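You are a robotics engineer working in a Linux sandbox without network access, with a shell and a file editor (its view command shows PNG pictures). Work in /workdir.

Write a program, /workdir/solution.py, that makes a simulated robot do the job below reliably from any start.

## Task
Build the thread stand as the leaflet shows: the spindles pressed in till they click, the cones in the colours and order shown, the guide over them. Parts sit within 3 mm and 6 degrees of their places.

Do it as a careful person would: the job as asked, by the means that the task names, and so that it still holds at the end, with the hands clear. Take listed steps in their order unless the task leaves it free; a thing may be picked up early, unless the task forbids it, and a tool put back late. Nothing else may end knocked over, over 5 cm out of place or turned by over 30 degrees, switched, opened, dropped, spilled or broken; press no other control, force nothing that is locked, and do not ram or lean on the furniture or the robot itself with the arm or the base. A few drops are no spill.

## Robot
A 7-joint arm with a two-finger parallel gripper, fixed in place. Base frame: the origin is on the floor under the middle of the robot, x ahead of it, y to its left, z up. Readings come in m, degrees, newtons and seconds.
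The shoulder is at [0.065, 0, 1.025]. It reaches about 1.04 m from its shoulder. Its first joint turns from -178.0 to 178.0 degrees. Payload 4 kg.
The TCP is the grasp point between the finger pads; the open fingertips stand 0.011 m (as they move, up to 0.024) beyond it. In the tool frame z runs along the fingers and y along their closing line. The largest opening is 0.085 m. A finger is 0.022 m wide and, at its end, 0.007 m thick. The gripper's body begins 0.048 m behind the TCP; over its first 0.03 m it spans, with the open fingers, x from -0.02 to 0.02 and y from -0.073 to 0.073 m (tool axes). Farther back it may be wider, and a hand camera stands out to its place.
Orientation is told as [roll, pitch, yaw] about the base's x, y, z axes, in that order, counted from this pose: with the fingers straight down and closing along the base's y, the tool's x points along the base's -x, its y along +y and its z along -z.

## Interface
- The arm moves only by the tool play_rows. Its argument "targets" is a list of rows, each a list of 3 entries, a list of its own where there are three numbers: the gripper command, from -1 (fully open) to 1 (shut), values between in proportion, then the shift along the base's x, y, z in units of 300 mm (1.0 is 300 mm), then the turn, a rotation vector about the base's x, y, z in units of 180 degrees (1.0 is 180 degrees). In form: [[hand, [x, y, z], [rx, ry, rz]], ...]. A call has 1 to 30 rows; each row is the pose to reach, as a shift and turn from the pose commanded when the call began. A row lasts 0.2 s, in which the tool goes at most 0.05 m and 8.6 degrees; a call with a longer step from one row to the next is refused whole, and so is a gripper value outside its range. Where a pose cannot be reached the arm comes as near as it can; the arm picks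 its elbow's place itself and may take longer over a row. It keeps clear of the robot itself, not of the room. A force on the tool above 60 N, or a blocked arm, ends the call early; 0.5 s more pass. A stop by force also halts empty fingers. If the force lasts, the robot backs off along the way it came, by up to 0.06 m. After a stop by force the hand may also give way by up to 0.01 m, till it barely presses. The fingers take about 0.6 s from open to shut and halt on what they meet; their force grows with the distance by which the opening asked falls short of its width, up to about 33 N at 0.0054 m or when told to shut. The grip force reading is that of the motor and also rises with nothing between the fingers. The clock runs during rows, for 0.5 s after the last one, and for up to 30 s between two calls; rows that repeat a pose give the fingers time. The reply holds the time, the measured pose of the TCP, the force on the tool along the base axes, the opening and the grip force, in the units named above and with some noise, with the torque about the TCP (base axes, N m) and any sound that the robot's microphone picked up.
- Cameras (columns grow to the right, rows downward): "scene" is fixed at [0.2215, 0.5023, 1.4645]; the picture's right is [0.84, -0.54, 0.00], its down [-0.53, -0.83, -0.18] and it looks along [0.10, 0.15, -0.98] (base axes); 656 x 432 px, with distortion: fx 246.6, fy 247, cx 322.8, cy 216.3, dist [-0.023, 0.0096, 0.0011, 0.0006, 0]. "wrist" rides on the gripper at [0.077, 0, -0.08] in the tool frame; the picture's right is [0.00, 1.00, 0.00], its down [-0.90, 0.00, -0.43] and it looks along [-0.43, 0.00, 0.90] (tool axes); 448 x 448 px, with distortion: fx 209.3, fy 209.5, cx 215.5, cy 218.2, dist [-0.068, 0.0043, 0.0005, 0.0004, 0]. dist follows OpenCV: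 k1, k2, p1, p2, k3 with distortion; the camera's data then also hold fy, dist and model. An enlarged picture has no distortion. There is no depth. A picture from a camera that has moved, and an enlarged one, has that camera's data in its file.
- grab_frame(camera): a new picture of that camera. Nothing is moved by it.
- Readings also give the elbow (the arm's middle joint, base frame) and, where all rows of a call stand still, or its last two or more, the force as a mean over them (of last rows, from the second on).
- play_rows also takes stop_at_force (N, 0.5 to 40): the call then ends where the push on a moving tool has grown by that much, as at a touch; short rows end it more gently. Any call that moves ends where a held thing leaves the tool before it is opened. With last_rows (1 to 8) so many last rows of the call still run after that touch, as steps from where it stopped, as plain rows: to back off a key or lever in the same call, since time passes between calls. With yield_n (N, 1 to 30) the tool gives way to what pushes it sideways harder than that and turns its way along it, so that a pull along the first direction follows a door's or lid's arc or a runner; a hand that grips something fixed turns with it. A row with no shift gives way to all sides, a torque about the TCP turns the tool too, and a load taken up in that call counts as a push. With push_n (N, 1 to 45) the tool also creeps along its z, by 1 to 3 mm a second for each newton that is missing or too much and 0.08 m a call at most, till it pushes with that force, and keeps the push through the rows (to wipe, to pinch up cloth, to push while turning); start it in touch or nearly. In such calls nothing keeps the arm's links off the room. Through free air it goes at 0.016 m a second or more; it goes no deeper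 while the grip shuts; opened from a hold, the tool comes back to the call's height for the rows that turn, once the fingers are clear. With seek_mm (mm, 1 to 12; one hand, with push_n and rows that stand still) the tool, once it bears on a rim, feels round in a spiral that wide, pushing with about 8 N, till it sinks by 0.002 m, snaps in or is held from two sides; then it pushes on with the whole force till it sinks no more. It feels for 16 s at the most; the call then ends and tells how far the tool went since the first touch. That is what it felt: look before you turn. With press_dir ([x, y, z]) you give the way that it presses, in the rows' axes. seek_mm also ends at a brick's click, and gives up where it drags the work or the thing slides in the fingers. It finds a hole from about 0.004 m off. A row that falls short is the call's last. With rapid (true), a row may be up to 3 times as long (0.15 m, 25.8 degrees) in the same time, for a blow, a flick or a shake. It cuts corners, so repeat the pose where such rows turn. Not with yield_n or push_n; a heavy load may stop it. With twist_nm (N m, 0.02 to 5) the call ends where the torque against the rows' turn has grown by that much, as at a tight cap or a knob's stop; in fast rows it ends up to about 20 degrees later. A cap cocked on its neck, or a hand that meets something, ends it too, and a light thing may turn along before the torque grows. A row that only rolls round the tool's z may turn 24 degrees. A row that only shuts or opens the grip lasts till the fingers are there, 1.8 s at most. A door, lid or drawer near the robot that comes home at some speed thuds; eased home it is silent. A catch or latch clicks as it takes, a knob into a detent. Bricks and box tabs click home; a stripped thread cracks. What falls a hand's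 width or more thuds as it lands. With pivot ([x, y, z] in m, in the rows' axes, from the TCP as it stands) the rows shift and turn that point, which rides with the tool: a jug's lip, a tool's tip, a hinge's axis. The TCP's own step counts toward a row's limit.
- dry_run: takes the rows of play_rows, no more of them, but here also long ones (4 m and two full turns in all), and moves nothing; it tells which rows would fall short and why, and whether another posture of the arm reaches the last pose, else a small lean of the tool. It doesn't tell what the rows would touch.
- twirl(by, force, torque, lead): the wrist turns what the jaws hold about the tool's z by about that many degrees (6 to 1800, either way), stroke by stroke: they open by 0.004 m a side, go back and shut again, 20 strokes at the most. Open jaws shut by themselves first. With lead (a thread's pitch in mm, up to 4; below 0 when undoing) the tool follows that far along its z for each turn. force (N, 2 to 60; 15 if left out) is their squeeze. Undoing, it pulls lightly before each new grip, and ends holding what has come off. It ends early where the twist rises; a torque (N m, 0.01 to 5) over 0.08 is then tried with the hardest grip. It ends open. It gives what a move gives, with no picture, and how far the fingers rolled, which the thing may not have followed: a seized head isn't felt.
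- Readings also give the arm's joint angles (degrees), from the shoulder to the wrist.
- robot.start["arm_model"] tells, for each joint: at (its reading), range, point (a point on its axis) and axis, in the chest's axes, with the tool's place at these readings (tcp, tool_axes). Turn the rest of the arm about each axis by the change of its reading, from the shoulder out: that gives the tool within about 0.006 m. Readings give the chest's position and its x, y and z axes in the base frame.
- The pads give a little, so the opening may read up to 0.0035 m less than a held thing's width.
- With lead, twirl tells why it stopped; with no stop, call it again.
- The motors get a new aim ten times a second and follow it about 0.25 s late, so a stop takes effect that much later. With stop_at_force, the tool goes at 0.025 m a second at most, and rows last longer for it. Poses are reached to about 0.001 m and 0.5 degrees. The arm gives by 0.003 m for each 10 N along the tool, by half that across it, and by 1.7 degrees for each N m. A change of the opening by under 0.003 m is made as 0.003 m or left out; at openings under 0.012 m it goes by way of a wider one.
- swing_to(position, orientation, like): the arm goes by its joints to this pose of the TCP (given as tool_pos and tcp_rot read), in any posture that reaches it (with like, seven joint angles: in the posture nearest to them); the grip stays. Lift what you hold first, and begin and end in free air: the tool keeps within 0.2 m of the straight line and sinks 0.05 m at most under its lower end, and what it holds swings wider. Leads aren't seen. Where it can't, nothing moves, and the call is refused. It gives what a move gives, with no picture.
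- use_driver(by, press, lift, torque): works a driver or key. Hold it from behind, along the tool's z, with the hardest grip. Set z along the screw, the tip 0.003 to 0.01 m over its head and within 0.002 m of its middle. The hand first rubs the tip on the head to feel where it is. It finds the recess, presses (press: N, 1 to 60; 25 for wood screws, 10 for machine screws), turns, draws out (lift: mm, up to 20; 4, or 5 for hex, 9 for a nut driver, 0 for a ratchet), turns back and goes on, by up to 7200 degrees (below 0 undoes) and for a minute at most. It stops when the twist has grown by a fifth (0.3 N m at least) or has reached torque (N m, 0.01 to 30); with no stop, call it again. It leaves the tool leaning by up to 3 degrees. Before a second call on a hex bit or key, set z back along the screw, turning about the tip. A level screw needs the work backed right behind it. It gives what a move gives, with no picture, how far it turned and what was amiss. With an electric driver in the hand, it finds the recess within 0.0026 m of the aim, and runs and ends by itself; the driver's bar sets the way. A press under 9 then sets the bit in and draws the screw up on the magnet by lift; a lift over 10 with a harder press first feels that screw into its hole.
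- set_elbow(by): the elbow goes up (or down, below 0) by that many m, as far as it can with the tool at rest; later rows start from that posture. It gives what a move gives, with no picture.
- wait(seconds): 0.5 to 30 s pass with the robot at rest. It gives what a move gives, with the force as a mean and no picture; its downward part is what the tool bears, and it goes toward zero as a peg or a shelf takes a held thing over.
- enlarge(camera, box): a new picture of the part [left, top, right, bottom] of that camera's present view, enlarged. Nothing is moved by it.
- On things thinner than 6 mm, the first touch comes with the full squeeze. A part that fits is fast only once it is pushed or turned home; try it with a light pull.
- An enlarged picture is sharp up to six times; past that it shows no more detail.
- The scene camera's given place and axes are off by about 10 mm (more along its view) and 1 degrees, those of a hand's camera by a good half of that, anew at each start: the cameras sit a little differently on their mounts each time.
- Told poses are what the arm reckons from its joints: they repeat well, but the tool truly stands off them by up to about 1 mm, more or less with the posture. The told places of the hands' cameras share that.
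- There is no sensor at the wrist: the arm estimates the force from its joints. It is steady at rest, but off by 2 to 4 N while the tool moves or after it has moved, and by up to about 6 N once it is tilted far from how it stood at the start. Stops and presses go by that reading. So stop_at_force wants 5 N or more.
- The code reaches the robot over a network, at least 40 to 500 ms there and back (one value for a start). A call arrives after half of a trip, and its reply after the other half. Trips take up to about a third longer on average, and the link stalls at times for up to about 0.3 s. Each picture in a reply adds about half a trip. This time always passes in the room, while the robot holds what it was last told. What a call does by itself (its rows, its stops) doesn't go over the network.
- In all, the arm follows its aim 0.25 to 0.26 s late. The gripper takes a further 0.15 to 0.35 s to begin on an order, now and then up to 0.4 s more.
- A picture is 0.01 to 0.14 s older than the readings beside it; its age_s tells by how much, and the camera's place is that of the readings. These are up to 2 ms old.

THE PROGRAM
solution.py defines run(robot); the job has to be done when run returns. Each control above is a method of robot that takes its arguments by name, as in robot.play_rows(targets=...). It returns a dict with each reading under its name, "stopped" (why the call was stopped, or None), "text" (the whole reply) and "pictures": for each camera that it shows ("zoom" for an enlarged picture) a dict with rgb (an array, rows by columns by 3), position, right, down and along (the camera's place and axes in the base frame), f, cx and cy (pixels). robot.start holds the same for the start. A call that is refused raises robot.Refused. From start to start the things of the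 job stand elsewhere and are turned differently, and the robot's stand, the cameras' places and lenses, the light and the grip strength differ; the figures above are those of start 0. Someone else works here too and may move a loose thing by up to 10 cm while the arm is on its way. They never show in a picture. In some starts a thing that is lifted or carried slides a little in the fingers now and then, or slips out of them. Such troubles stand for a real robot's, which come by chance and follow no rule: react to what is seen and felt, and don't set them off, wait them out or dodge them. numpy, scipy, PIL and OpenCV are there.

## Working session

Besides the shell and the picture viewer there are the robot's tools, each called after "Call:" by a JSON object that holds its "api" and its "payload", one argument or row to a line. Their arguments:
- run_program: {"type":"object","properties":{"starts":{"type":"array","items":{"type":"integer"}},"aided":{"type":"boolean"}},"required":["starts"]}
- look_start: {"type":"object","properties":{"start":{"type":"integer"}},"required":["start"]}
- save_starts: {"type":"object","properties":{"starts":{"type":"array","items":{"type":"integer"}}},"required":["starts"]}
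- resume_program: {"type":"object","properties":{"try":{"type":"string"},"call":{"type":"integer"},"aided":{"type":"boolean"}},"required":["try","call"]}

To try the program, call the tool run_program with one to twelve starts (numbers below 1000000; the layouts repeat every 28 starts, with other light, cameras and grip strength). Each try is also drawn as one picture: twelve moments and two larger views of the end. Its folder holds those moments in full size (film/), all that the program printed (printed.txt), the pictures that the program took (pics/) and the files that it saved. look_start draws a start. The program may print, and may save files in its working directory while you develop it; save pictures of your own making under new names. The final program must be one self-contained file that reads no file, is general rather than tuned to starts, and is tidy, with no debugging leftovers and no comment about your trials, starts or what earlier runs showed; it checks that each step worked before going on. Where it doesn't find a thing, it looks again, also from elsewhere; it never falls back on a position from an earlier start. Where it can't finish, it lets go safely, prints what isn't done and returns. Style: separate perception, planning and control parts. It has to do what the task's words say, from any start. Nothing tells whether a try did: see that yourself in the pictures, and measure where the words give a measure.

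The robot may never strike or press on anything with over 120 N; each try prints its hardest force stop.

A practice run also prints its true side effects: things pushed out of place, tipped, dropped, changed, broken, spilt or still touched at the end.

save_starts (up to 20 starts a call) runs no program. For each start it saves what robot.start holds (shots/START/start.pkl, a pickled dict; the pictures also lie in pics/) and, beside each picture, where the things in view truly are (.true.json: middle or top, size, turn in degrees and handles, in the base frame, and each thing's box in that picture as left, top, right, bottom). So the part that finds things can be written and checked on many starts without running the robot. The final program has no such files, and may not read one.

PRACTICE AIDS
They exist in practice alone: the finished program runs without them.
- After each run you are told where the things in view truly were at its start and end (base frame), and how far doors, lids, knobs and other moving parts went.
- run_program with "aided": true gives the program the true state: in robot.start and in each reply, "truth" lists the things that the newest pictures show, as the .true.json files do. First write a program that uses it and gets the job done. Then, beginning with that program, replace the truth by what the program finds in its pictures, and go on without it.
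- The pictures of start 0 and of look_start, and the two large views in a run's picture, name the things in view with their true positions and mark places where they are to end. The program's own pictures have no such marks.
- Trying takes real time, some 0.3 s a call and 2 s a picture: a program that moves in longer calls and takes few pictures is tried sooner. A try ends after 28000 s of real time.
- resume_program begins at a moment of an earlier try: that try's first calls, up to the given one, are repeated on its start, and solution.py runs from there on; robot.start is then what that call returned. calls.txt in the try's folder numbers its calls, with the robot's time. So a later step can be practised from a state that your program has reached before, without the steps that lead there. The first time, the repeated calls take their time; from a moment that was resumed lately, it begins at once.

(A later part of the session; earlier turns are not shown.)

```bash
cd /workdir && cat src/f_control.py src/g_job.py
```

```text
from e_planning import *  # LINK

# ======================================================================================================
# Control
# ======================================================================================================

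READ_AXES = np.diag([-1.0, 1.0, -1.0])   # the tool's axes where its orientation reads 0, 0, 0
FULL_WIDTH = 85


class Setback(Exception):
    """A step didn't work out, and can be tried again after a new look."""


class Arm:
    """Moves the tool and the fingers, and keeps the latest readings."""

    def __init__(self, robot):
        self.robot, self.kinematics = robot, Kinematics(robot.start)
        self.clicked, self.held_width = False, None
        self.note(robot.start)
        self.aim, self.fingers = self.pose, 1 - 2 * min(self.width / FULL_WIDTH, 1)

    def note(self, reply):
        axes = Rotation.from_euler("xyz", reply["tcp_rot"], degrees=True).as_matrix() @ READ_AXES
        self.pose, self.joints = pose(reply["tool_pos"], axes), np.radians(reply["joint angles"])
        self.width, self.force = reply["width"] / MM, np.array(reply["wrist_force"])
        self.stopped = reply["stopped"]
        self.clicked |= "snap" in str(reply.get("heard"))

    @property
    def holds(self):
        return self.held_width is not None and self.width > 0.35 * self.held_width

    def play(self, tools, **options):
        """Runs through tool poses that are a row apart. Returns whether it got to the last one without a stop."""
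        for first in range(0, len(tools), 30):
            batch = tools[first:first + 30]
            shifts, turns = (batch[:, :3, 3] - self.aim[:3, 3]) / 0.3, turn_between(self.aim, batch) / np.pi
            rows = [[float(self.fingers), shift.tolist(), turn_.tolist()] for shift, turn_ in zip(shifts, turns)]
            self.note(self.robot.play_rows(targets=rows, **options))
            self.aim = self.pose if self.stopped else batch[-1]
            if self.held_width is not None and not self.holds:
                raise Setback("the part slipped out of the fingers")
            if self.stopped:
                return False
        return True

    def move(self, stops, pace=1.0):
        """Goes through the stops in free air and comes to rest."""
        stops = [self.aim, *stops]
        stops = stops[:1] + [b for a, b in itertools.pairwise(stops) if np.abs(a - b).max() > 1e-5]
        tools = self.kinematics.sweep(stops, eased=True, pace=pace) if len(stops) > 1 else np.array(stops)
        arrived = self.play(np.concatenate([tools, tools[-1:]]))
        if not arrived or np.linalg.norm((self.pose - self.aim)[:3, 3]) > 6 * MM:
            self.aim = self.pose
            raise Setback(f"the arm was held up ({self.stopped or 'out of reach'})")

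    def settle_at(self, tool):
        """Brings the measured pose to a nearby one, whatever it differs by from the commanded pose."""
        for _ in range(4):
            self.move([pose(tool[:3, 3] + (self.aim - self.pose)[:3, 3],
                            turn(turn_between(self.pose, tool)) @ self.aim[:3, :3])], pace=0.5)
            off = step_of(inverse(tool) @ self.pose)
            if np.linalg.norm(off[:3]) < 0.3 * MM and np.linalg.norm(off[3:]) < 0.15 * DEG:
                break

    def feel(self, way, depths, force):
        """Goes straight through the depths along a direction. Returns whether it met nothing on the way."""
        return self.play(shifted(self.aim, np.multiply.outer(depths, way)), stop_at_force=force)

    def shift(self, by):
        """A short straight step, in touch or not."""
        return self.play(np.array([shifted(self.aim, by)] * 2))

    def open_to(self, width):
        self.fingers, self.held_width = 1 - 2 * min(width / FULL_WIDTH, 1), None
        self.play(self.aim[None])

    def shut(self):
        self.fingers = 1
        self.play(np.array([self.aim] * 2))

    def wait(self, seconds):
        self.note(self.robot.wait(seconds=seconds))

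    def swing(self, tool, joints):
        """Goes by the joints to a pose and a posture."""
        angles = Rotation.from_matrix(tool[:3, :3] @ READ_AXES).as_euler("xyz", degrees=True)
        try:
            self.note(self.robot.swing_to(position=tool[:3, 3].tolist(), orientation=angles.tolist(),
                                          like=np.degrees(joints).tolist()))
        except self.robot.Refused as refusal:
            raise Setback(f"the arm can't change its posture ({refusal})") from refusal
        self.aim = self.pose


def creep(length, first=0.0, last=0.0):
    """Depths for a felt move over a length, in short steps over its first and last stretch."""
    depths = [0.0]
    while depths[-1] < length:
        step = min(20 * MM, length - last - depths[-1]) if depths[-1] >= first else 0
        depths.append(min(depths[-1] + max(step, 1.5 * MM), length))
    return np.array(depths[1:])


class Hand:
    """The moves that are made in touch with things."""
    TOUCH = 7           # force that counts as a touch, N
    FIRM = 50           # hardest push, N

    def __init__(self, arm):
        self.arm = arm

    def height_over(self, tool):
        return self.arm.pose[2, 3] - tool[2, 3]

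    def take(self, tool, width):
        """From where it hovers, grips a part of this width (mm) at a tool pose and lifts it."""
        arm, hover, opening = self.arm, raised(tool, -HOVER), self.arm.width
        arm.move([hover])
        arm.feel(tool[:3, 2], creep(HOVER, last=9 * MM), self.TOUCH)
        if np.linalg.norm((arm.pose - tool)[:3, 3]) > 3 * MM:
            arm.move([hover], pace=0.5)
            raise Setback("the hand met something on its way to the part")
        arm.shut()
        if not max(width - 9, 0.35 * width) < arm.width < width + 5:
            self.let_go(opening)
            raise Setback("the fingers didn't close on the part")
        arm.held_width = width
        if not arm.feel(UP, creep(LIFT), 2 * self.TOUCH):
            arm.move([tool], pace=0.3)
            self.let_go(opening)
            raise Setback("the part is caught on something")

    def let_go(self, opening):
        """Stops pushing, opens and backs away along the fingers."""
        self.arm.move([self.arm.pose])
        self.arm.open_to(opening)
        self.arm.move([raised(self.arm.aim, -HOVER)], pace=0.6)

    def lower(self, tool, entry):
        """Lowers the held part until it bears on something, at the latest a little under its seat."""
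        height = self.height_over(tool)
        depths = creep(height + 9 * MM, first=height - entry + 8 * MM, last=14 * MM)
        self.arm.feel(-UP, depths, self.TOUCH)

    def insert(self, tool, entry, clicks):
        """Brings the held part into its seat, where the tool has this pose, and presses it home."""
        arm = self.arm
        arm.settle_at(shifted(tool, UP * (entry + 6 * MM)))
        arm.clicked, unloaded = False, arm.force
        self.lower(tool, entry)
        if self.height_over(tool) > entry - 5 * MM:
            self.seek()
        for _ in range(3):
            if 3 * MM < self.height_over(tool) <= entry - 5 * MM:
                self.lower(tool, entry)
        if self.height_over(tool) <= entry - 5 * MM and (clicks or self.height_over(tool) > 3 * MM or PRESS_ALL):
            self.press(unloaded, self.FIRM if clicks else 0.7 * self.FIRM)
        if not (arm.clicked if clicks else self.height_over(tool) < 4 * MM):
            rise = entry + GAP - self.height_over(tool)
            arm.feel(UP, creep(rise), 4 * self.TOUCH)
            raise Setback("the part didn't go home")

    def seek(self):
        """Feels round on a rim for the opening."""
        arm = self.arm
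        arm.play(np.array([arm.aim] * 5), push_n=10, seek_mm=5, press_dir=[0, 0, -1])
        arm.aim = arm.pose

    def press(self, unloaded, limit):
        """Pushes straight down, step by step, till it clicks, the force reaches the limit or the part gives too far."""
        arm, start = self.arm, self.arm.pose
        for _ in range(14):
            missing = limit - (arm.force - unloaded)[2]
            if arm.clicked or missing < 1 or self.height_over(start) < -7 * MM:
                break
            drift = (start - arm.pose)[:3, 3] * (1, 1, 0)
            arm.shift(drift - UP * np.clip(0.6 * missing, 1.5, 5) * MM)
        arm.move([arm.pose], pace=0.3)

PRESS_ALL = True


class Eyes:
    """Takes pictures with the hand's camera and the fixed one."""

    def __init__(self, robot, arm):
        self.robot, self.arm, self.camera = robot, arm, Camera()
        self.first = View(robot.start["pictures"]["wrist"], self.camera, arm.pose, self.hand())

    @property
    def mount(self):
        """The hand camera's pose in the tool's frame."""
        return inverse(self.first.tool) @ self.first.pose

    def hand(self):
        return hand_shape(int(round(self.arm.width)))

    def from_pose(self, tool):
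        """A stand-in for the view from a tool pose, to tell what it would show."""
        return self.first.carried(tool, self.hand())

    def view(self, reply):
        view = View(*reply["pictures"].values(), self.camera)
        view.tool = view.told @ inverse(self.first.told) @ self.first.tool
        view.covers = [(self.hand(), view.tool)]
        return view

    def look(self):
        return self.view(self.robot.grab_frame(camera="wrist"))

    def look_closely(self, points, detail=0.0):
        """An enlarged picture that holds the points, with pixels no finer than `detail` (m) there."""
        view = self.from_pose(self.arm.pose)
        pixels = np.clip(view.project(points), 0, view.size)
        finest = detail / view.pixel_size(points.mean(0)) * view.size.min()
        side = int(np.clip(max(np.ptp(pixels, axis=0).max() + 24, finest), view.size.min() / 5.5, view.size.min()))
        corner = np.clip((pixels.min(0) + pixels.max(0) - side) / 2, 0, view.size - side).astype(int)
        return self.view(self.robot.enlarge(camera="wrist", box=[*corner.tolist(), *(corner + side).tolist()]))

    def look_from_above(self):
        return View(self.robot.grab_frame(camera="scene")["pictures"]["scene"], Camera())
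from f_control import *  # LINK

# ======================================================================================================
# The job
# ======================================================================================================

# Viewpoints in the board's frame: the point looked at and the camera's place (mm), and the hand's roll (degrees).
BASE_LOOK = ((0, -30, 0), (0, -70, 440), 0)
LEAFLET_LOOKS = [((30, 110, 90), (30, -190, 420), 0), ((60, 110, 50), (120, -150, 330), 0)]
SIDE_LOOKS = [((-250, -40, 20), (-290, -70, 360), 60), ((170, -50, 0), (260, -90, 300), -70),
              ((0, -70, 0), (150, -200, 240), 0)]
CORNER_LOOKS = [((-280, -140, 20), (-250, -170, 330), 0), ((-280, 130, 20), (-270, -10, 340), 0),
                ((290, 130, 0), (300, 20, 330), 0), ((280, -140, 0), (240, -150, 330), 0)]
STAND_LOOKS = [((0, -15, 120), (-110, -260, 380), 0), ((0, -15, 120), (150, -250, 380), 0)]


class Job:
    """Runs the steps of the leaflet, and starts a step afresh after each setback."""
    MOST_SETBACKS = 6

    def __init__(self, robot):
        self.arm = Arm(robot)
        self.hand, self.eyes = Hand(self.arm), Eyes(robot, self.arm)
        self.world = self.planner = None
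        self.held = None          # the load while a part is in the hand
        self.bound_for = None     # the seat that it is meant for
        self.misses = 0           # how often it has failed to go in
        self.lost_at = None       # where a missing part was last known
        self.failed_takes = []

    # Getting about

    @property
    def load(self):
        return self.held or Load(self.arm.width)

    def try_going(self, tool):
        way = self.planner.route(self.arm.joints, self.arm.aim, tool, self.load)
        if way:
            self.arm.move(way[0])
        return bool(way)

    def go(self, tool):
        if not self.try_going(tool):
            raise Setback("there is no free way for the arm")

    def repose(self):
        """Brings the empty hand high over the table and the arm into its best posture."""
        hub, joints = self.planner.hub()
        if not self.try_going(hub):
            for share in (1, 0.6, 0.3):
                higher = shifted(self.arm.aim, UP * share * max(hub[2, 3] - self.arm.aim[2, 3], 10 * MM))
                if self.arm.kinematics.follow(self.arm.joints, self.arm.kinematics.sweep([self.arm.aim, higher])) is not None:
                    self.arm.move([higher])
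                    break
        if np.abs(self.arm.joints - joints).max() > 8 * DEG:
            self.arm.swing(hub, joints)

    def look_from(self, station):
        """A view from a viewpoint; None if the arm can't get there."""
        aim, eye, roll = station
        tools = self.planner.viewpoints(*apply(self.world.board, np.array([aim, eye]) * MM), roll * DEG, self.eyes.mount)
        if not any(self.try_going(tool) for tool in tools[:6]):
            self.repose()
            if not any(self.try_going(tool) for tool in tools[:30]):
                return None
        return self.eyes.look()

    def looks(self, stations):
        return [view for view in map(self.look_from, stations) if view]

    # Finding things

    def first_sight_of_base(self):
        """The base's rough pose; the arm is turned aside if it doesn't show."""
        start = self.arm.aim
        for aside in (0, -25, 15, -50):
            if aside:
                pivot = pose(self.arm.kinematics.shoulder)
                self.arm.move([shifted(pivot @ turn_about_z(aside * DEG) @ inverse(pivot) @ start, UP * 80 * MM)])
            for look in (self.eyes.look_from_above, self.eyes.look):
                base = find_base(look())
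                if base is not None:
                    return base
        raise Setback("the base is nowhere to be seen")

    def read_leaflet(self, views):
        """Finds the leaflet and returns the order of the cones in it; the views that it takes join the given ones."""
        world = self.world
        for station in LEAFLET_LOOKS:
            views += self.looks([station])
            world.leaflet = find_leaflet(views, world.base)
            if world.leaflet is not None:
                close = self.eyes.look_closely(on_leaflet(world.leaflet, rectangle((-30, 130), (10, 110), 0)))
                order = read_cone_order(close, world.leaflet)
                if order:
                    return order
        raise Setback("the leaflet can't be read")

    def survey(self):
        """Finds the base, reads the leaflet, corrects the hand camera's mount and finds the parts."""
        base = self.first_sight_of_base()
        world = self.world = World(base, base)
        self.planner = Planner(self.arm.kinematics, world)
        self.repose()
        views = self.looks([BASE_LOOK])
        if not track_base(views, world, (), (15, 15, 15, 1, 1, 2)):
            raise Setback("the hand's camera doesn't see the base")
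        order = self.read_leaflet(views)
        views += self.looks(SIDE_LOOKS)
        base = calibrate(views, world.base)
        world.board = world.base = pose(base[:3, 3], axes_from(UP, base[:3, 0]))
        leaflet = find_leaflet(views, world.base)
        world.leaflet = world.leaflet if leaflet is None else leaflet
        self.eyes.camera.white = paper_white(views, world.leaflet)
        Search(views, world).find_missing()
        if world.missing():
            Search(views + self.looks(CORNER_LOOKS), world).find_missing()
        world.seats, world.surveyed = stand_seats(order), True

    def forget(self, part):
        self.lost_at = part.middle
        self.world.parts.remove(part)
        for seat in self.world.seats:
            seat.part = None if seat.part is part else seat.part

    def search(self):
        """Looks for missing parts, first round where one was lost, then all over the table."""
        world, rounds = self.world, [SIDE_LOOKS + [BASE_LOOK], CORNER_LOOKS]
        if self.lost_at is not None:
            spot = apply(inverse(world.board), self.lost_at) / MM * (1, 1, 0)
            rounds.insert(0, [(spot, spot + (x, -70, 330), roll) for x, roll in ((-90, 30), (90, -30))])
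        views = []
        for stations in rounds:
            for view in self.looks(stations):
                views.append(view)
                for part in vanished(view, world):
                    self.forget(part)
            Search(views, world).find_missing()
            if not world.missing():
                break
        self.lost_at = None

    # Moving a part

    def plan(self, parts, seats):
        """The best transfer that the arm can carry out, from its present posture or from its best one."""
        hub, best_joints = self.planner.hub()
        for way in self.planner.options(parts, seats):
            if any(np.abs(way.take - failed).max() < 0.02 for failed in self.failed_takes):
                continue
            if self.planner.rehearse(self.arm.joints, self.arm.aim, way):
                return way
            if self.planner.rehearse(best_joints, hub, way):
                self.repose()
                return way
        self.failed_takes = []
        self.forget(parts[0])
        raise Setback(f"there is no way to take the {seats[0].kind.name}")

    def take(self, way):
        """Goes to a part, makes sure that it and its neighbours are still there, and picks it up."""
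        part, expected = way.part, way.part.pose
        self.arm.open_to(way.grip.width + way.opening)
        self.go(raised(way.take, -HOVER))
        views = [self.eyes.look()]
        if part.kind.detail < 0.5:
            corners = apply(part.pose, part.kind.shape.corners)
            views.append(self.eyes.look_closely(corners, 1.5 * part.kind.detail * MM))
        gone = [] if relocate(views, self.world, part) else [part]
        gone += [other for other in vanished(views[0], self.world) if other is not part]
        for other in gone:
            self.forget(other)
        tool = part.pose @ inverse(expected) @ way.take
        if gone or np.linalg.norm((tool - way.take)[:3, 3]) > 7 * MM:
            raise Setback("a part isn't where it was")
        self.failed_takes.append(way.take)
        self.held, self.bound_for, self.misses = way.load, way.seat, 0
        self.hand.take(tool, way.grip.width)
        self.failed_takes.pop()

    def choose_seat(self):
        """Where to leave the held part and the tool's pose there: its seat if possible, else a free place."""
        choices = [[self.bound_for], [seat for seat in self.world.next_seats()
                                      if (seat.kind, seat.colour) == (self.held.part.kind, self.held.part.colour)]]
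        for seats in choices * (self.misses < 3) + [None]:
            found = self.planner.delivery(self.arm.joints, self.arm.aim, self.held,
                                          self.planner.parkings(self.held.part) if seats is None else seats)
            if found:
                return found
        raise Setback("there is no place to leave the part")

    def carry(self):
        """Brings the held part over its seat and sees how it lies in the hand there."""
        load = self.held
        for _ in range(3):
            self.bound_for, leave = self.choose_seat()
            self.go(shifted(leave, UP * (self.bound_for.entry + LIFT)))
            view = self.eyes.look()
            held = locate_in_hand([view], load.part.kind.shape, load.held, ((3, 0.7, 3, 1.5, 4, 1.5), (10, 1, 10, 3, 20, 3)))
            if held is None:
                self.misses += 1
                raise Setback("the part doesn't show in the hand")
            slide, load.held = step_of(inverse(load.held) @ held), held
            if np.linalg.norm(slide[:3]) < 8 * MM and np.linalg.norm(slide[3:]) < 5 * DEG:
                return view
        raise Setback("the part keeps sliding in the fingers")

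    def sight(self, seat, view):
        """Measures the held part and the seat's mouth together, from two places."""
        world, load, shape = self.world, self.held, seat.kind.shape
        standing = world.things(load.part)
        track_base([view], world, standing + [(shape, view.tool @ load.held)], (3, 3, 2, 0.1, 0.1, 1))
        leave = self.planner.aligned(self.arm.aim, load, seat)
        end = shape.corners[np.linalg.norm(shape.corners, axis=1) < 115 * MM]
        mouth = world.mouth_of(seat) + heading(np.arange(4) * np.pi / 2) * 14 * MM
        closes = []
        for tool in self.planner.sights(load, leave, seat, self.eyes.from_pose):
            self.go(tool)
            points = np.vstack([apply(self.arm.pose @ load.held, end), mouth])
            closes.append(self.eyes.look_closely(points, seat.kind.detail * MM))
        held = locate_in_hand([view, *closes], shape, load.held, ((2, 0.5, 2, 1, 2, 1),))
        if held is not None:
            load.held = held
            for close in closes:
                close.covers.append((shape, close.tool @ held))
        if held is None or not locate_mouth(closes, world, seat, standing):
            self.misses += 1
            raise Setback(f"the {seat.name} and its seat don't show clearly")

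    def deliver(self):
        """Puts the held part into its seat, or down on a free place, and checks that it is there."""
        view = self.carry()
        world, load, seat = self.world, self.held, self.bound_for
        if seat in world.seats:
            self.sight(seat, view)
        leave = self.planner.aligned(self.arm.aim, load, seat)
        self.go(shifted(leave, UP * (seat.entry + 6 * MM)))
        if seat in world.seats:
            self.misses += 1
            self.hand.insert(leave, seat.entry, seat.kind.clicks)
        else:
            self.hand.lower(leave, seat.entry)
        part, self.held = load.part, None
        part.pose = world.place_of(seat) if seat in world.seats else self.arm.pose @ load.held
        seat.part = part
        self.hand.let_go(load.width + OPEN_TO_LEAVE)
        if not (is_seated if seat in world.seats else relocate)([self.eyes.look()], world, part):
            self.forget(part)
            raise Setback(f"the {seat.name} isn't where it was left")

    # The whole

    def take_stock(self):
        """After a setback: notes whether the part has left the hand, and gives it time to come to rest."""
        if self.held is not None and not self.arm.holds:
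            part, dropped = self.held.part, self.arm.held_width is not None
            if dropped:
                part.pose = self.arm.pose @ self.held.held
                self.forget(part)
            self.held = self.arm.held_width = None
            self.arm.wait(2)

    def inspect(self):
        """Looks at the finished stand, and empties the seats whose parts aren't seen in them."""
        views = self.looks(STAND_LOOKS)
        for seat in self.world.seats:
            if seat.kind in (CONES, MASTS, GUIDES) and not is_seated(views, self.world, seat.part):
                self.forget(seat.part)
                raise Setback(f"the {seat.name} isn't in its seat")

    def advance(self):
        """Does the next thing that is due. Returns whether there is more to do."""
        if self.world is None or not self.world.surveyed:
            self.survey()
        elif self.held is not None:
            self.deliver()
        elif self.lost_at is not None:
            self.search()
        elif seats := self.world.next_seats():
            parts = [part for part in self.world.loose() if part.kind is seats[0].kind and self.world.wants(part)]
            if not parts:
                self.search()
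                raise Setback(f"no {seats[0].name} is at hand")
            self.take(self.plan(parts, seats))
        else:
            self.inspect()
            return False
        return True

    def build(self):
        for _ in range(self.MOST_SETBACKS):
            try:
                while self.advance():
                    pass
                return
            except Setback as setback:
                print(f"Setback: {setback}")
                self.take_stock()

    def withdraw(self):
        if self.planner is not None:
            self.repose()


def run(robot):
    job = Job(robot)
    job.build()
    job.withdraw()
    undone = [seat.name for seat in job.world.seats if seat.part is None]
    print(f"Not in place: {', '.join(undone)}." if undone else "The thread stand is built.")
```

```bash
cd /workdir && cat harness.py lg.py fake.py dv.py build.py; cat tmp/t24.py; ls runs/015_start3 runs/015_start1
```

```text
import pickle as _pk, time as _tm, traceback as _tb
NOTES=[]; _R=[None]
def _note(text):
    r=_R[0]; NOTES.append('%4d %s'%(len(r.log) if r else -1,text))
def _f(T):
    s=step_of(T); return '[%s]'%' '.join('%.1f'%x for x in np.r_[s[:3]/MM,s[3:]/DEG])
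_SH={id(k.shape):k.name for k in (SPINDLES,HOLDERS,CONES,MASTS,GUIDES)}; _SH.update({id(BASE):'base',id(LEAFLET):'leaflet'})
_locate=locate
def locate(views,shape,guess,covers=()):
    import sys
    frame,borne=_locate(views,shape,guess,covers); who=sys._getframe(1).f_code.co_name
    if who not in('accept','find_base','calibrate','<listcomp>') and not (who=='vanished' and borne>.5):
        _note('  %s %s %.2f d%s'%(who,_SH.get(id(shape)),borne,_f(inverse(guess.about)@frame@inverse(guess.frame)@guess.about)))
    return frame,borne
def _wrap(cls,name,show):
    old=getattr(cls,name)
    def new(self,*a,**k):
        try: out=old(self,*a,**k)
        except Setback as e: _note('%s SETBACK %s'%(name,e)); raise
        _note('%s %s'%(name,show(self,out,*a,**k))); return out
    setattr(cls,name,new)
_b=lambda job,T:_f(inverse(job.world.board)@T)
_wrap(Job,'plan',lambda s,w,*a:'%s %s c%.1f o%d take%s leave%s %s'%(w.part.colour,w.part.kind.name,w.cost,w.opening,_b(s,w.take),_b(s,w.leave),'' if w.seat in s.world.seats else 'PARK'))
_parts=lambda s,*a:' '.join('%s%s%s'%(p.colour[:3],p.kind.name[0],_b(s,p.pose)) for p in s.world.loose())+' missing %s'%[(k.name,c) for k,c in s.world.missing()]
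_wrap(Job,'survey',lambda s,o:'base %s mount %s order %s '%(_f(s.world.base),_f(s.eyes.camera.mount),[x.colour for x in s.world.seats[8:12]])+_parts(s))
_wrap(Job,'search',_parts); _wrap(Job,'repose',lambda s,o:np.degrees(s.arm.joints).round())
_wrap(Job,'take',lambda s,o,w:'width %.1f'%s.arm.width); _wrap(Job,'deliver',lambda s,o:'done'); _wrap(Job,'inspect',lambda s,o:'ok')
_st=lambda s,T:'off %s F %s %s'%(_f(pose((s.arm.pose-T)[:3,3],s.arm.pose[:3,:3]@T[:3,:3].T)),s.arm.force.round(1),'CLICK' if s.arm.clicked else '')
_wrap(Hand,'lower',lambda s,o,T,e:_st(s,T)+' '+str(s.arm.stopped)[:30]); _wrap(Hand,'insert',lambda s,o,T,e,c:_st(s,T)); _wrap(Hand,'seek',lambda s,o:_R[0].log[-1][2]['text'][:200].replace('\n',' '))
_wrap(Arm,'settle_at',lambda s,o,T:'off %s F %s'%(_f(inverse(T)@s.pose),s.force.round(1)))
class Logged:
    def __init__(s,robot):
        s._r=robot; s.start=robot.start; s.Refused=robot.Refused; s.log=[]; s.t0=_tm.time()
    def __getattr__(s,name):
        def call(**kw):
            o=getattr(s._r,name)(**kw); s.log.append((name,kw,o,_tm.time()-s.t0))
            if o.get('heard'): _note('  heard %s F %s'%(o['heard'],o.get('wrist_force')))
            if o.get('stopped') and 'stop_at_force' not in kw: _note('  stopped %s'%o['stopped'])
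            return o
        return call
    def save(s):
        _pk.dump((dict(s.start),s.log),open('log.pkl','wb')); open('notes.txt','w').write('\n'.join(NOTES)+'\n')
_run=run
def run(robot):
    r=_R[0]=Logged(robot); NOTES.clear()
    try: _run(r)
    except Exception: print(_tb.format_exc())
    finally:
        r.save(); print('calls',len(r.log),'real %.0f'%(_tm.time()-r.t0),'sim',max([o.get('time_s',0) for _,_,o,_ in r.log]+[0]))
from dv import *
from g_job import *
def load(run): return pickle.load(open(f'/workdir/runs/{run}/log.pkl','rb'))
def tool_of(o): return pose(o['tool_pos'],Rotation.from_euler('xyz',o['tcp_rot'],degrees=True).as_matrix()@READ_AXES)
if __name__=='__main__':
    st,L=load(sys.argv[1]); a,b=int(sys.argv[2]),int(sys.argv[3]); aim=tool_of(st)
    for i,(n,kw,o,t) in enumerate(L,1):
        if n=='play_rows':
            h,d,r=kw['targets'][-1]; aim=pose(aim[:3,3]+np.array(d)*.3,turn(np.array(r)*np.pi)@aim[:3,:3])
        if a<=i<=b:
            if 'tool_pos' in o:
                T=tool_of(o)
                print(i,n[:5],'t%.1f'%o['time_s'],'r%.0f'%t,len(kw.get('targets',[])),(np.array(kw['targets'][-1][1])*300).round(1) if n=='play_rows' else '',{k:v for k,v in kw.items() if k not in('targets','position','orientation','like')} or '','p',(T[:3,3]/MM).round(1),'e',((T-aim)[:3,3]/MM).round(1),(turn_between(aim,T)/DEG).round(1),'F',np.round(o['wrist_force'],0),'w%.1f'%(o['width']*1e3),o.get('heard') or '',(o['stopped'] or '')[:int(sys.argv[4]) if len(sys.argv)>4 else 18])
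            else: print(i,n,'r%.0f'%t)
        if 'tool_pos' in o and (o['stopped'] or n=='swing_to'): aim=tool_of(o)
from dv import *
from g_job import *
class Fake:
    """kinematics only"""
    class Refused(Exception): pass
    def __init__(s,start):
        s.start=start; s.K=Kinematics(start); s.q=np.radians(start['joint angles']); s.aim=s.K.forward(s.q)[0]; s.w=0.085; s.t=0; s.qs=[]
        s.off=np.array(start['tool_pos'])-s.aim[:3,3]
    def reply(s):
        T=s.K.forward(s.q)[0]
        return dict(tool_pos=T[:3,3]+s.off,tcp_rot=Rotation.from_matrix(T[:3,:3]@READ_AXES).as_euler('xyz',degrees=True),width=s.w,wrist_force=[0,0,0],stopped=None,**{'joint angles':np.degrees(s.q)})
    def play_rows(s,targets,**kw):
        last=s.aim
        for h,d,r in targets:
            T=pose(s.aim[:3,3]+np.array(d)*.3,turn(np.array(r)*np.pi)@s.aim[:3,:3])
            assert np.linalg.norm((T-last)[:3,3])<0.05 and np.linalg.norm(turn_between(last,T))<8.6*DEG,(np.linalg.norm((T-last)[:3,3]),np.linalg.norm(turn_between(last,T))/DEG)
            for _ in range(3): s.q=s.q+s.K.toward(s.q,T)
            s.qs.append(s.q); last=T; s.t+=.2; s.w=0.085*(1-h)/2
        s.aim=last; s.t+=.6
        return s.reply()
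    def swing_to(s,position,orientation,like):
        s.t+=np.abs(np.degrees(s.q)-like).max()/20+1; s.q=np.radians(like); s.aim=s.K.forward(s.q)[0]; return s.reply()
    def grab_frame(s,camera): return dict(pictures={camera:s.start['pictures'][camera]})
    def enlarge(s,camera,box): return s.grab_frame(camera)
import sys,pickle,cv2,time,json,numpy as np
from d_search import *
from mont import mont
np.set_printoptions(suppress=True,linewidth=170,precision=2)
def S(x): return nudge(np.r_[np.array(x[:3])*MM,np.array(x[3:6])*DEG])
def fmt(T): 
    s=step_of(T); return np.round(np.r_[s[:3]/MM,s[3:]/DEG],2)
def overlay(v,items,scale=1.5,covers=(),hand=False):
    im=cv2.resize((255*(v.rgb[...,::-1]/255.)**0.7).astype(np.uint8),None,fx=scale,fy=scale,interpolation=cv2.INTER_CUBIC)
    px=lambda u:tuple(int(x) for x in np.round(((u+.5)*scale-.5)*16))
    for sh,T in items:
        o=Outline(v,sh,T,[c for c in covers if c[1] is not T])
        if len(o.local):
            for u,s in zip(o.pixels,o.support()): cv2.circle(im,px(u),18,(0,255,0) if s>0.4 else (0,0,255),-1,cv2.LINE_AA,4)
    if hand:
        for sh,T in v.covers:
            for p in sh.pieces:
                if isinstance(p,Box):
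                    for a,b in p.lines(None):
                        P=apply(T,a+(b-a)*np.linspace(0,1,8)[:,None])
                        if apply(inverse(v.pose),P)[:,2].min()>0.005: cv2.polylines(im,[np.array([px(u) for u in v.project(P)],np.int32)],False,(255,255,0),1,cv2.LINE_AA,4)
    return im
def oldviews(run,idx,cam):
    L=pickle.load(open(f'runs/{run}/log.pkl','rb'))
    return [View(L[i]['pic'],cam,pose(L[i]['p'],L[i]['R']),hand_shape(round(L[i]['width']*1e3))) for i in idx]
KINDS={'spindle':SPINDLES,'cone holder':HOLDERS,'mast':MASTS,'thread guide':GUIDES}
def kind_of(t):
    return CONES if 'thread cone' in t['name'] else KINDS.get(t['name'])
def true_pose(t,lean=None):
    """upright or lying (approximate)"""
    k=kind_of(t); R=turn(UP*t['yaw']*DEG)
    if t['tilt']>=45: R=R@turn(EX*-t['tilt']*DEG)
    return pose(np.array(t['centre'])-R@k.shape.middle,R)
STARTS=list(range(29))+[34,37,55,56,62]
def truths(s):
    th={}
    for c in ('scene','wrist'):
        for t in json.load(open(f'shots/{s}/pics/000_{c}.true.json'))['things']: th[(t['name'],tuple(t['centre']))]=t
    return list(th.values())
def true_base(th):
    for t in th:
        R=turn(UP*t['yaw']*DEG)
        if 'stand base' in t['name']: return pose([*t['centre'][:2],.75],R)
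    for t in th:
        R=turn(UP*t['yaw']*DEG)
        if 'board' in t['name']: return pose([*t['centre'][:2],.75],R)@pose([0,.078,0])
    sp=[t for t in th if t['name']=='spindle']; R=turn(UP*sp[0]['yaw']*DEG)
    return pose([*np.mean([t['centre'] for t in sp],0)[:2],.75],R)@pose([-.2495,-.027,0])
def survey(path):
    """start, camera, raw views, zoom views, truths"""
    st,L=pickle.load(open(path,'rb')); cam=Camera()
    A=np.diag([-1.,1,-1]); tool=pose(st['tool_pos'],Rotation.from_euler('xyz',st['tcp_rot'],degrees=True).as_matrix()@A)
    first=View(st['pictures']['wrist'],cam,tool,hand_shape(85)); raws=[];zooms=[]; th={}; w=85
    for t in st.get('truth',[]): th[(t['name'],tuple(np.round(t['centre'],2)))]=t
    for n,kw,o,_ in L:
        if 'width' in o: w=round(o['width']*1e3)
        if n in('grab_frame','enlarge') and kw['camera']=='wrist':
            v=View(*o['pictures'].values(),cam); v.tool=v.told@inverse(first.told)@first.tool; v.covers=[(hand_shape(w),v.tool)]
            (raws if n=='grab_frame' else zooms).append(v)
            for t in o.get('truth',[]): th[(t['name'],tuple(np.round(t['centre'],2)))]=t
    return st,cam,first,raws,zooms,list(th.values())
import glob
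SURVEYS=[f for f in sorted(glob.glob('/workdir/runs/01[23]_*/log.pkl')) if not f.endswith(('t5/log.pkl','t7/log.pkl'))]
def true_parts(th,views,base):
    """Parts from the truth, polished on the pictures"""
    parts=[]
    for t in th:
        k=kind_of(t)
        if k is None or any(p.kind is k and np.linalg.norm(p.middle-t['centre'])<.01 for p in parts): continue
        c=np.array(t['centre']); R=turn(UP*t['yaw']*DEG); cands=[]
        if t['tilt']<2: cands=[R]
        elif k is MASTS: cands=[R@turn(EX*90*DEG),R@turn(EY*90*DEG)]
        elif k is GUIDES: cands=[R@turn(EX*t['tilt']*DEG),R@turn(-EX*t['tilt']*DEG)]
        else: cands=[turn(heading(a*DEG)*t['tilt']*DEG) for a in np.arange(0,360,30.)]
        Ts=[pose(c-Q@k.shape.middle,Q) for Q in cands]
        Ts=sorted(Ts,key=lambda T:-support(views,k.shape,T)[0])[:2]
        sp=(1,1,1,.3,.3,.3) if t['tilt']<2 else (1.5,1.5,1.5,3,3,8 if t['tilt']>45 else 2)
        T,s=max([locate(views,k.shape,Guess(T,sp,c)) for T in Ts],key=lambda e:e[1])
        p=Part(k,t['name'].split()[0] if k is CONES else dict(KIT)[k],T); p.s=s; p.tilt=t['tilt']; parts.append(p)
    return parts
BYNAME={k.name:k for k in (SPINDLES,HOLDERS,CONES,MASTS,GUIDES)}
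def scene_of(f):
    st,cam,first,raws,zooms,th=survey(f); cam.mount,b=pickle.load(open('/workdir/tmp/cal.pkl','rb'))[f]
    P=[Part(BYNAME[k],c or dict(KIT)[BYNAME[k]],settled(BYNAME[k],T)) for k,T,c,_ in pickle.load(open('/workdir/tmp/parts.pkl','rb'))[f]]
    w=World(b,b,pickle.load(open('/workdir/tmp/leaf.pkl','rb'))[f],P,surveyed=True)
    return st,w,first,raws,zooms
import sys,glob,re
parts=[open(f).read() for f in sorted(glob.glob('/workdir/src/[a-z]_*.py'))]
text='\n\n'.join(re.sub(r'^from \w+ import \*  # LINK\n\n*','',p,flags=re.M) for p in parts)
for extra in sys.argv[1:]: text+='\n\n'+open(extra).read()
open('/workdir/solution.py','w').write(text); compile(text,'solution.py','exec'); print(len(text.splitlines()),'lines')
from t22 import *
import e_planning
# why does the arm fail to follow?
old=Kinematics.follow
def follow(self,joints,tools):
    r=old(self,joints,tools)
    if r is None:
        least=np.minimum(self.freedom(joints)-.1,1)
        for tool in tools:
            step=self.toward(joints,tool); joints=joints+step; joints=joints+self.toward(joints,tool)
            if (self.freedom(joints)<least).any(): CNT[int(np.argmin(self.freedom(joints)-least))]+=1; break
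            if np.abs(step).max()>28*DEG: CNT['step%d'%np.abs(step).argmax()]+=1; break
    return r
Kinematics.follow=follow

for f in [f for n in sys.argv[1:] for f in SURVEYS if f.endswith('start'+n+'/log.pkl')]:
    CNT=Counter(); st,w,first,raws,zooms=scene_of(f)
    print(f[14:-8],' | '.join(x for x in plan_all(st,w) if not x.startswith('stes')),dict(CNT),flush=True)
runs/015_start1:
calls.txt
film
film.png
log.pkl
notes.txt
pics
printed.txt
solution.py

runs/015_start3:
calls.txt
film
film.png
log.pkl
notes.txt
pics
printed.txt
solution.py
```

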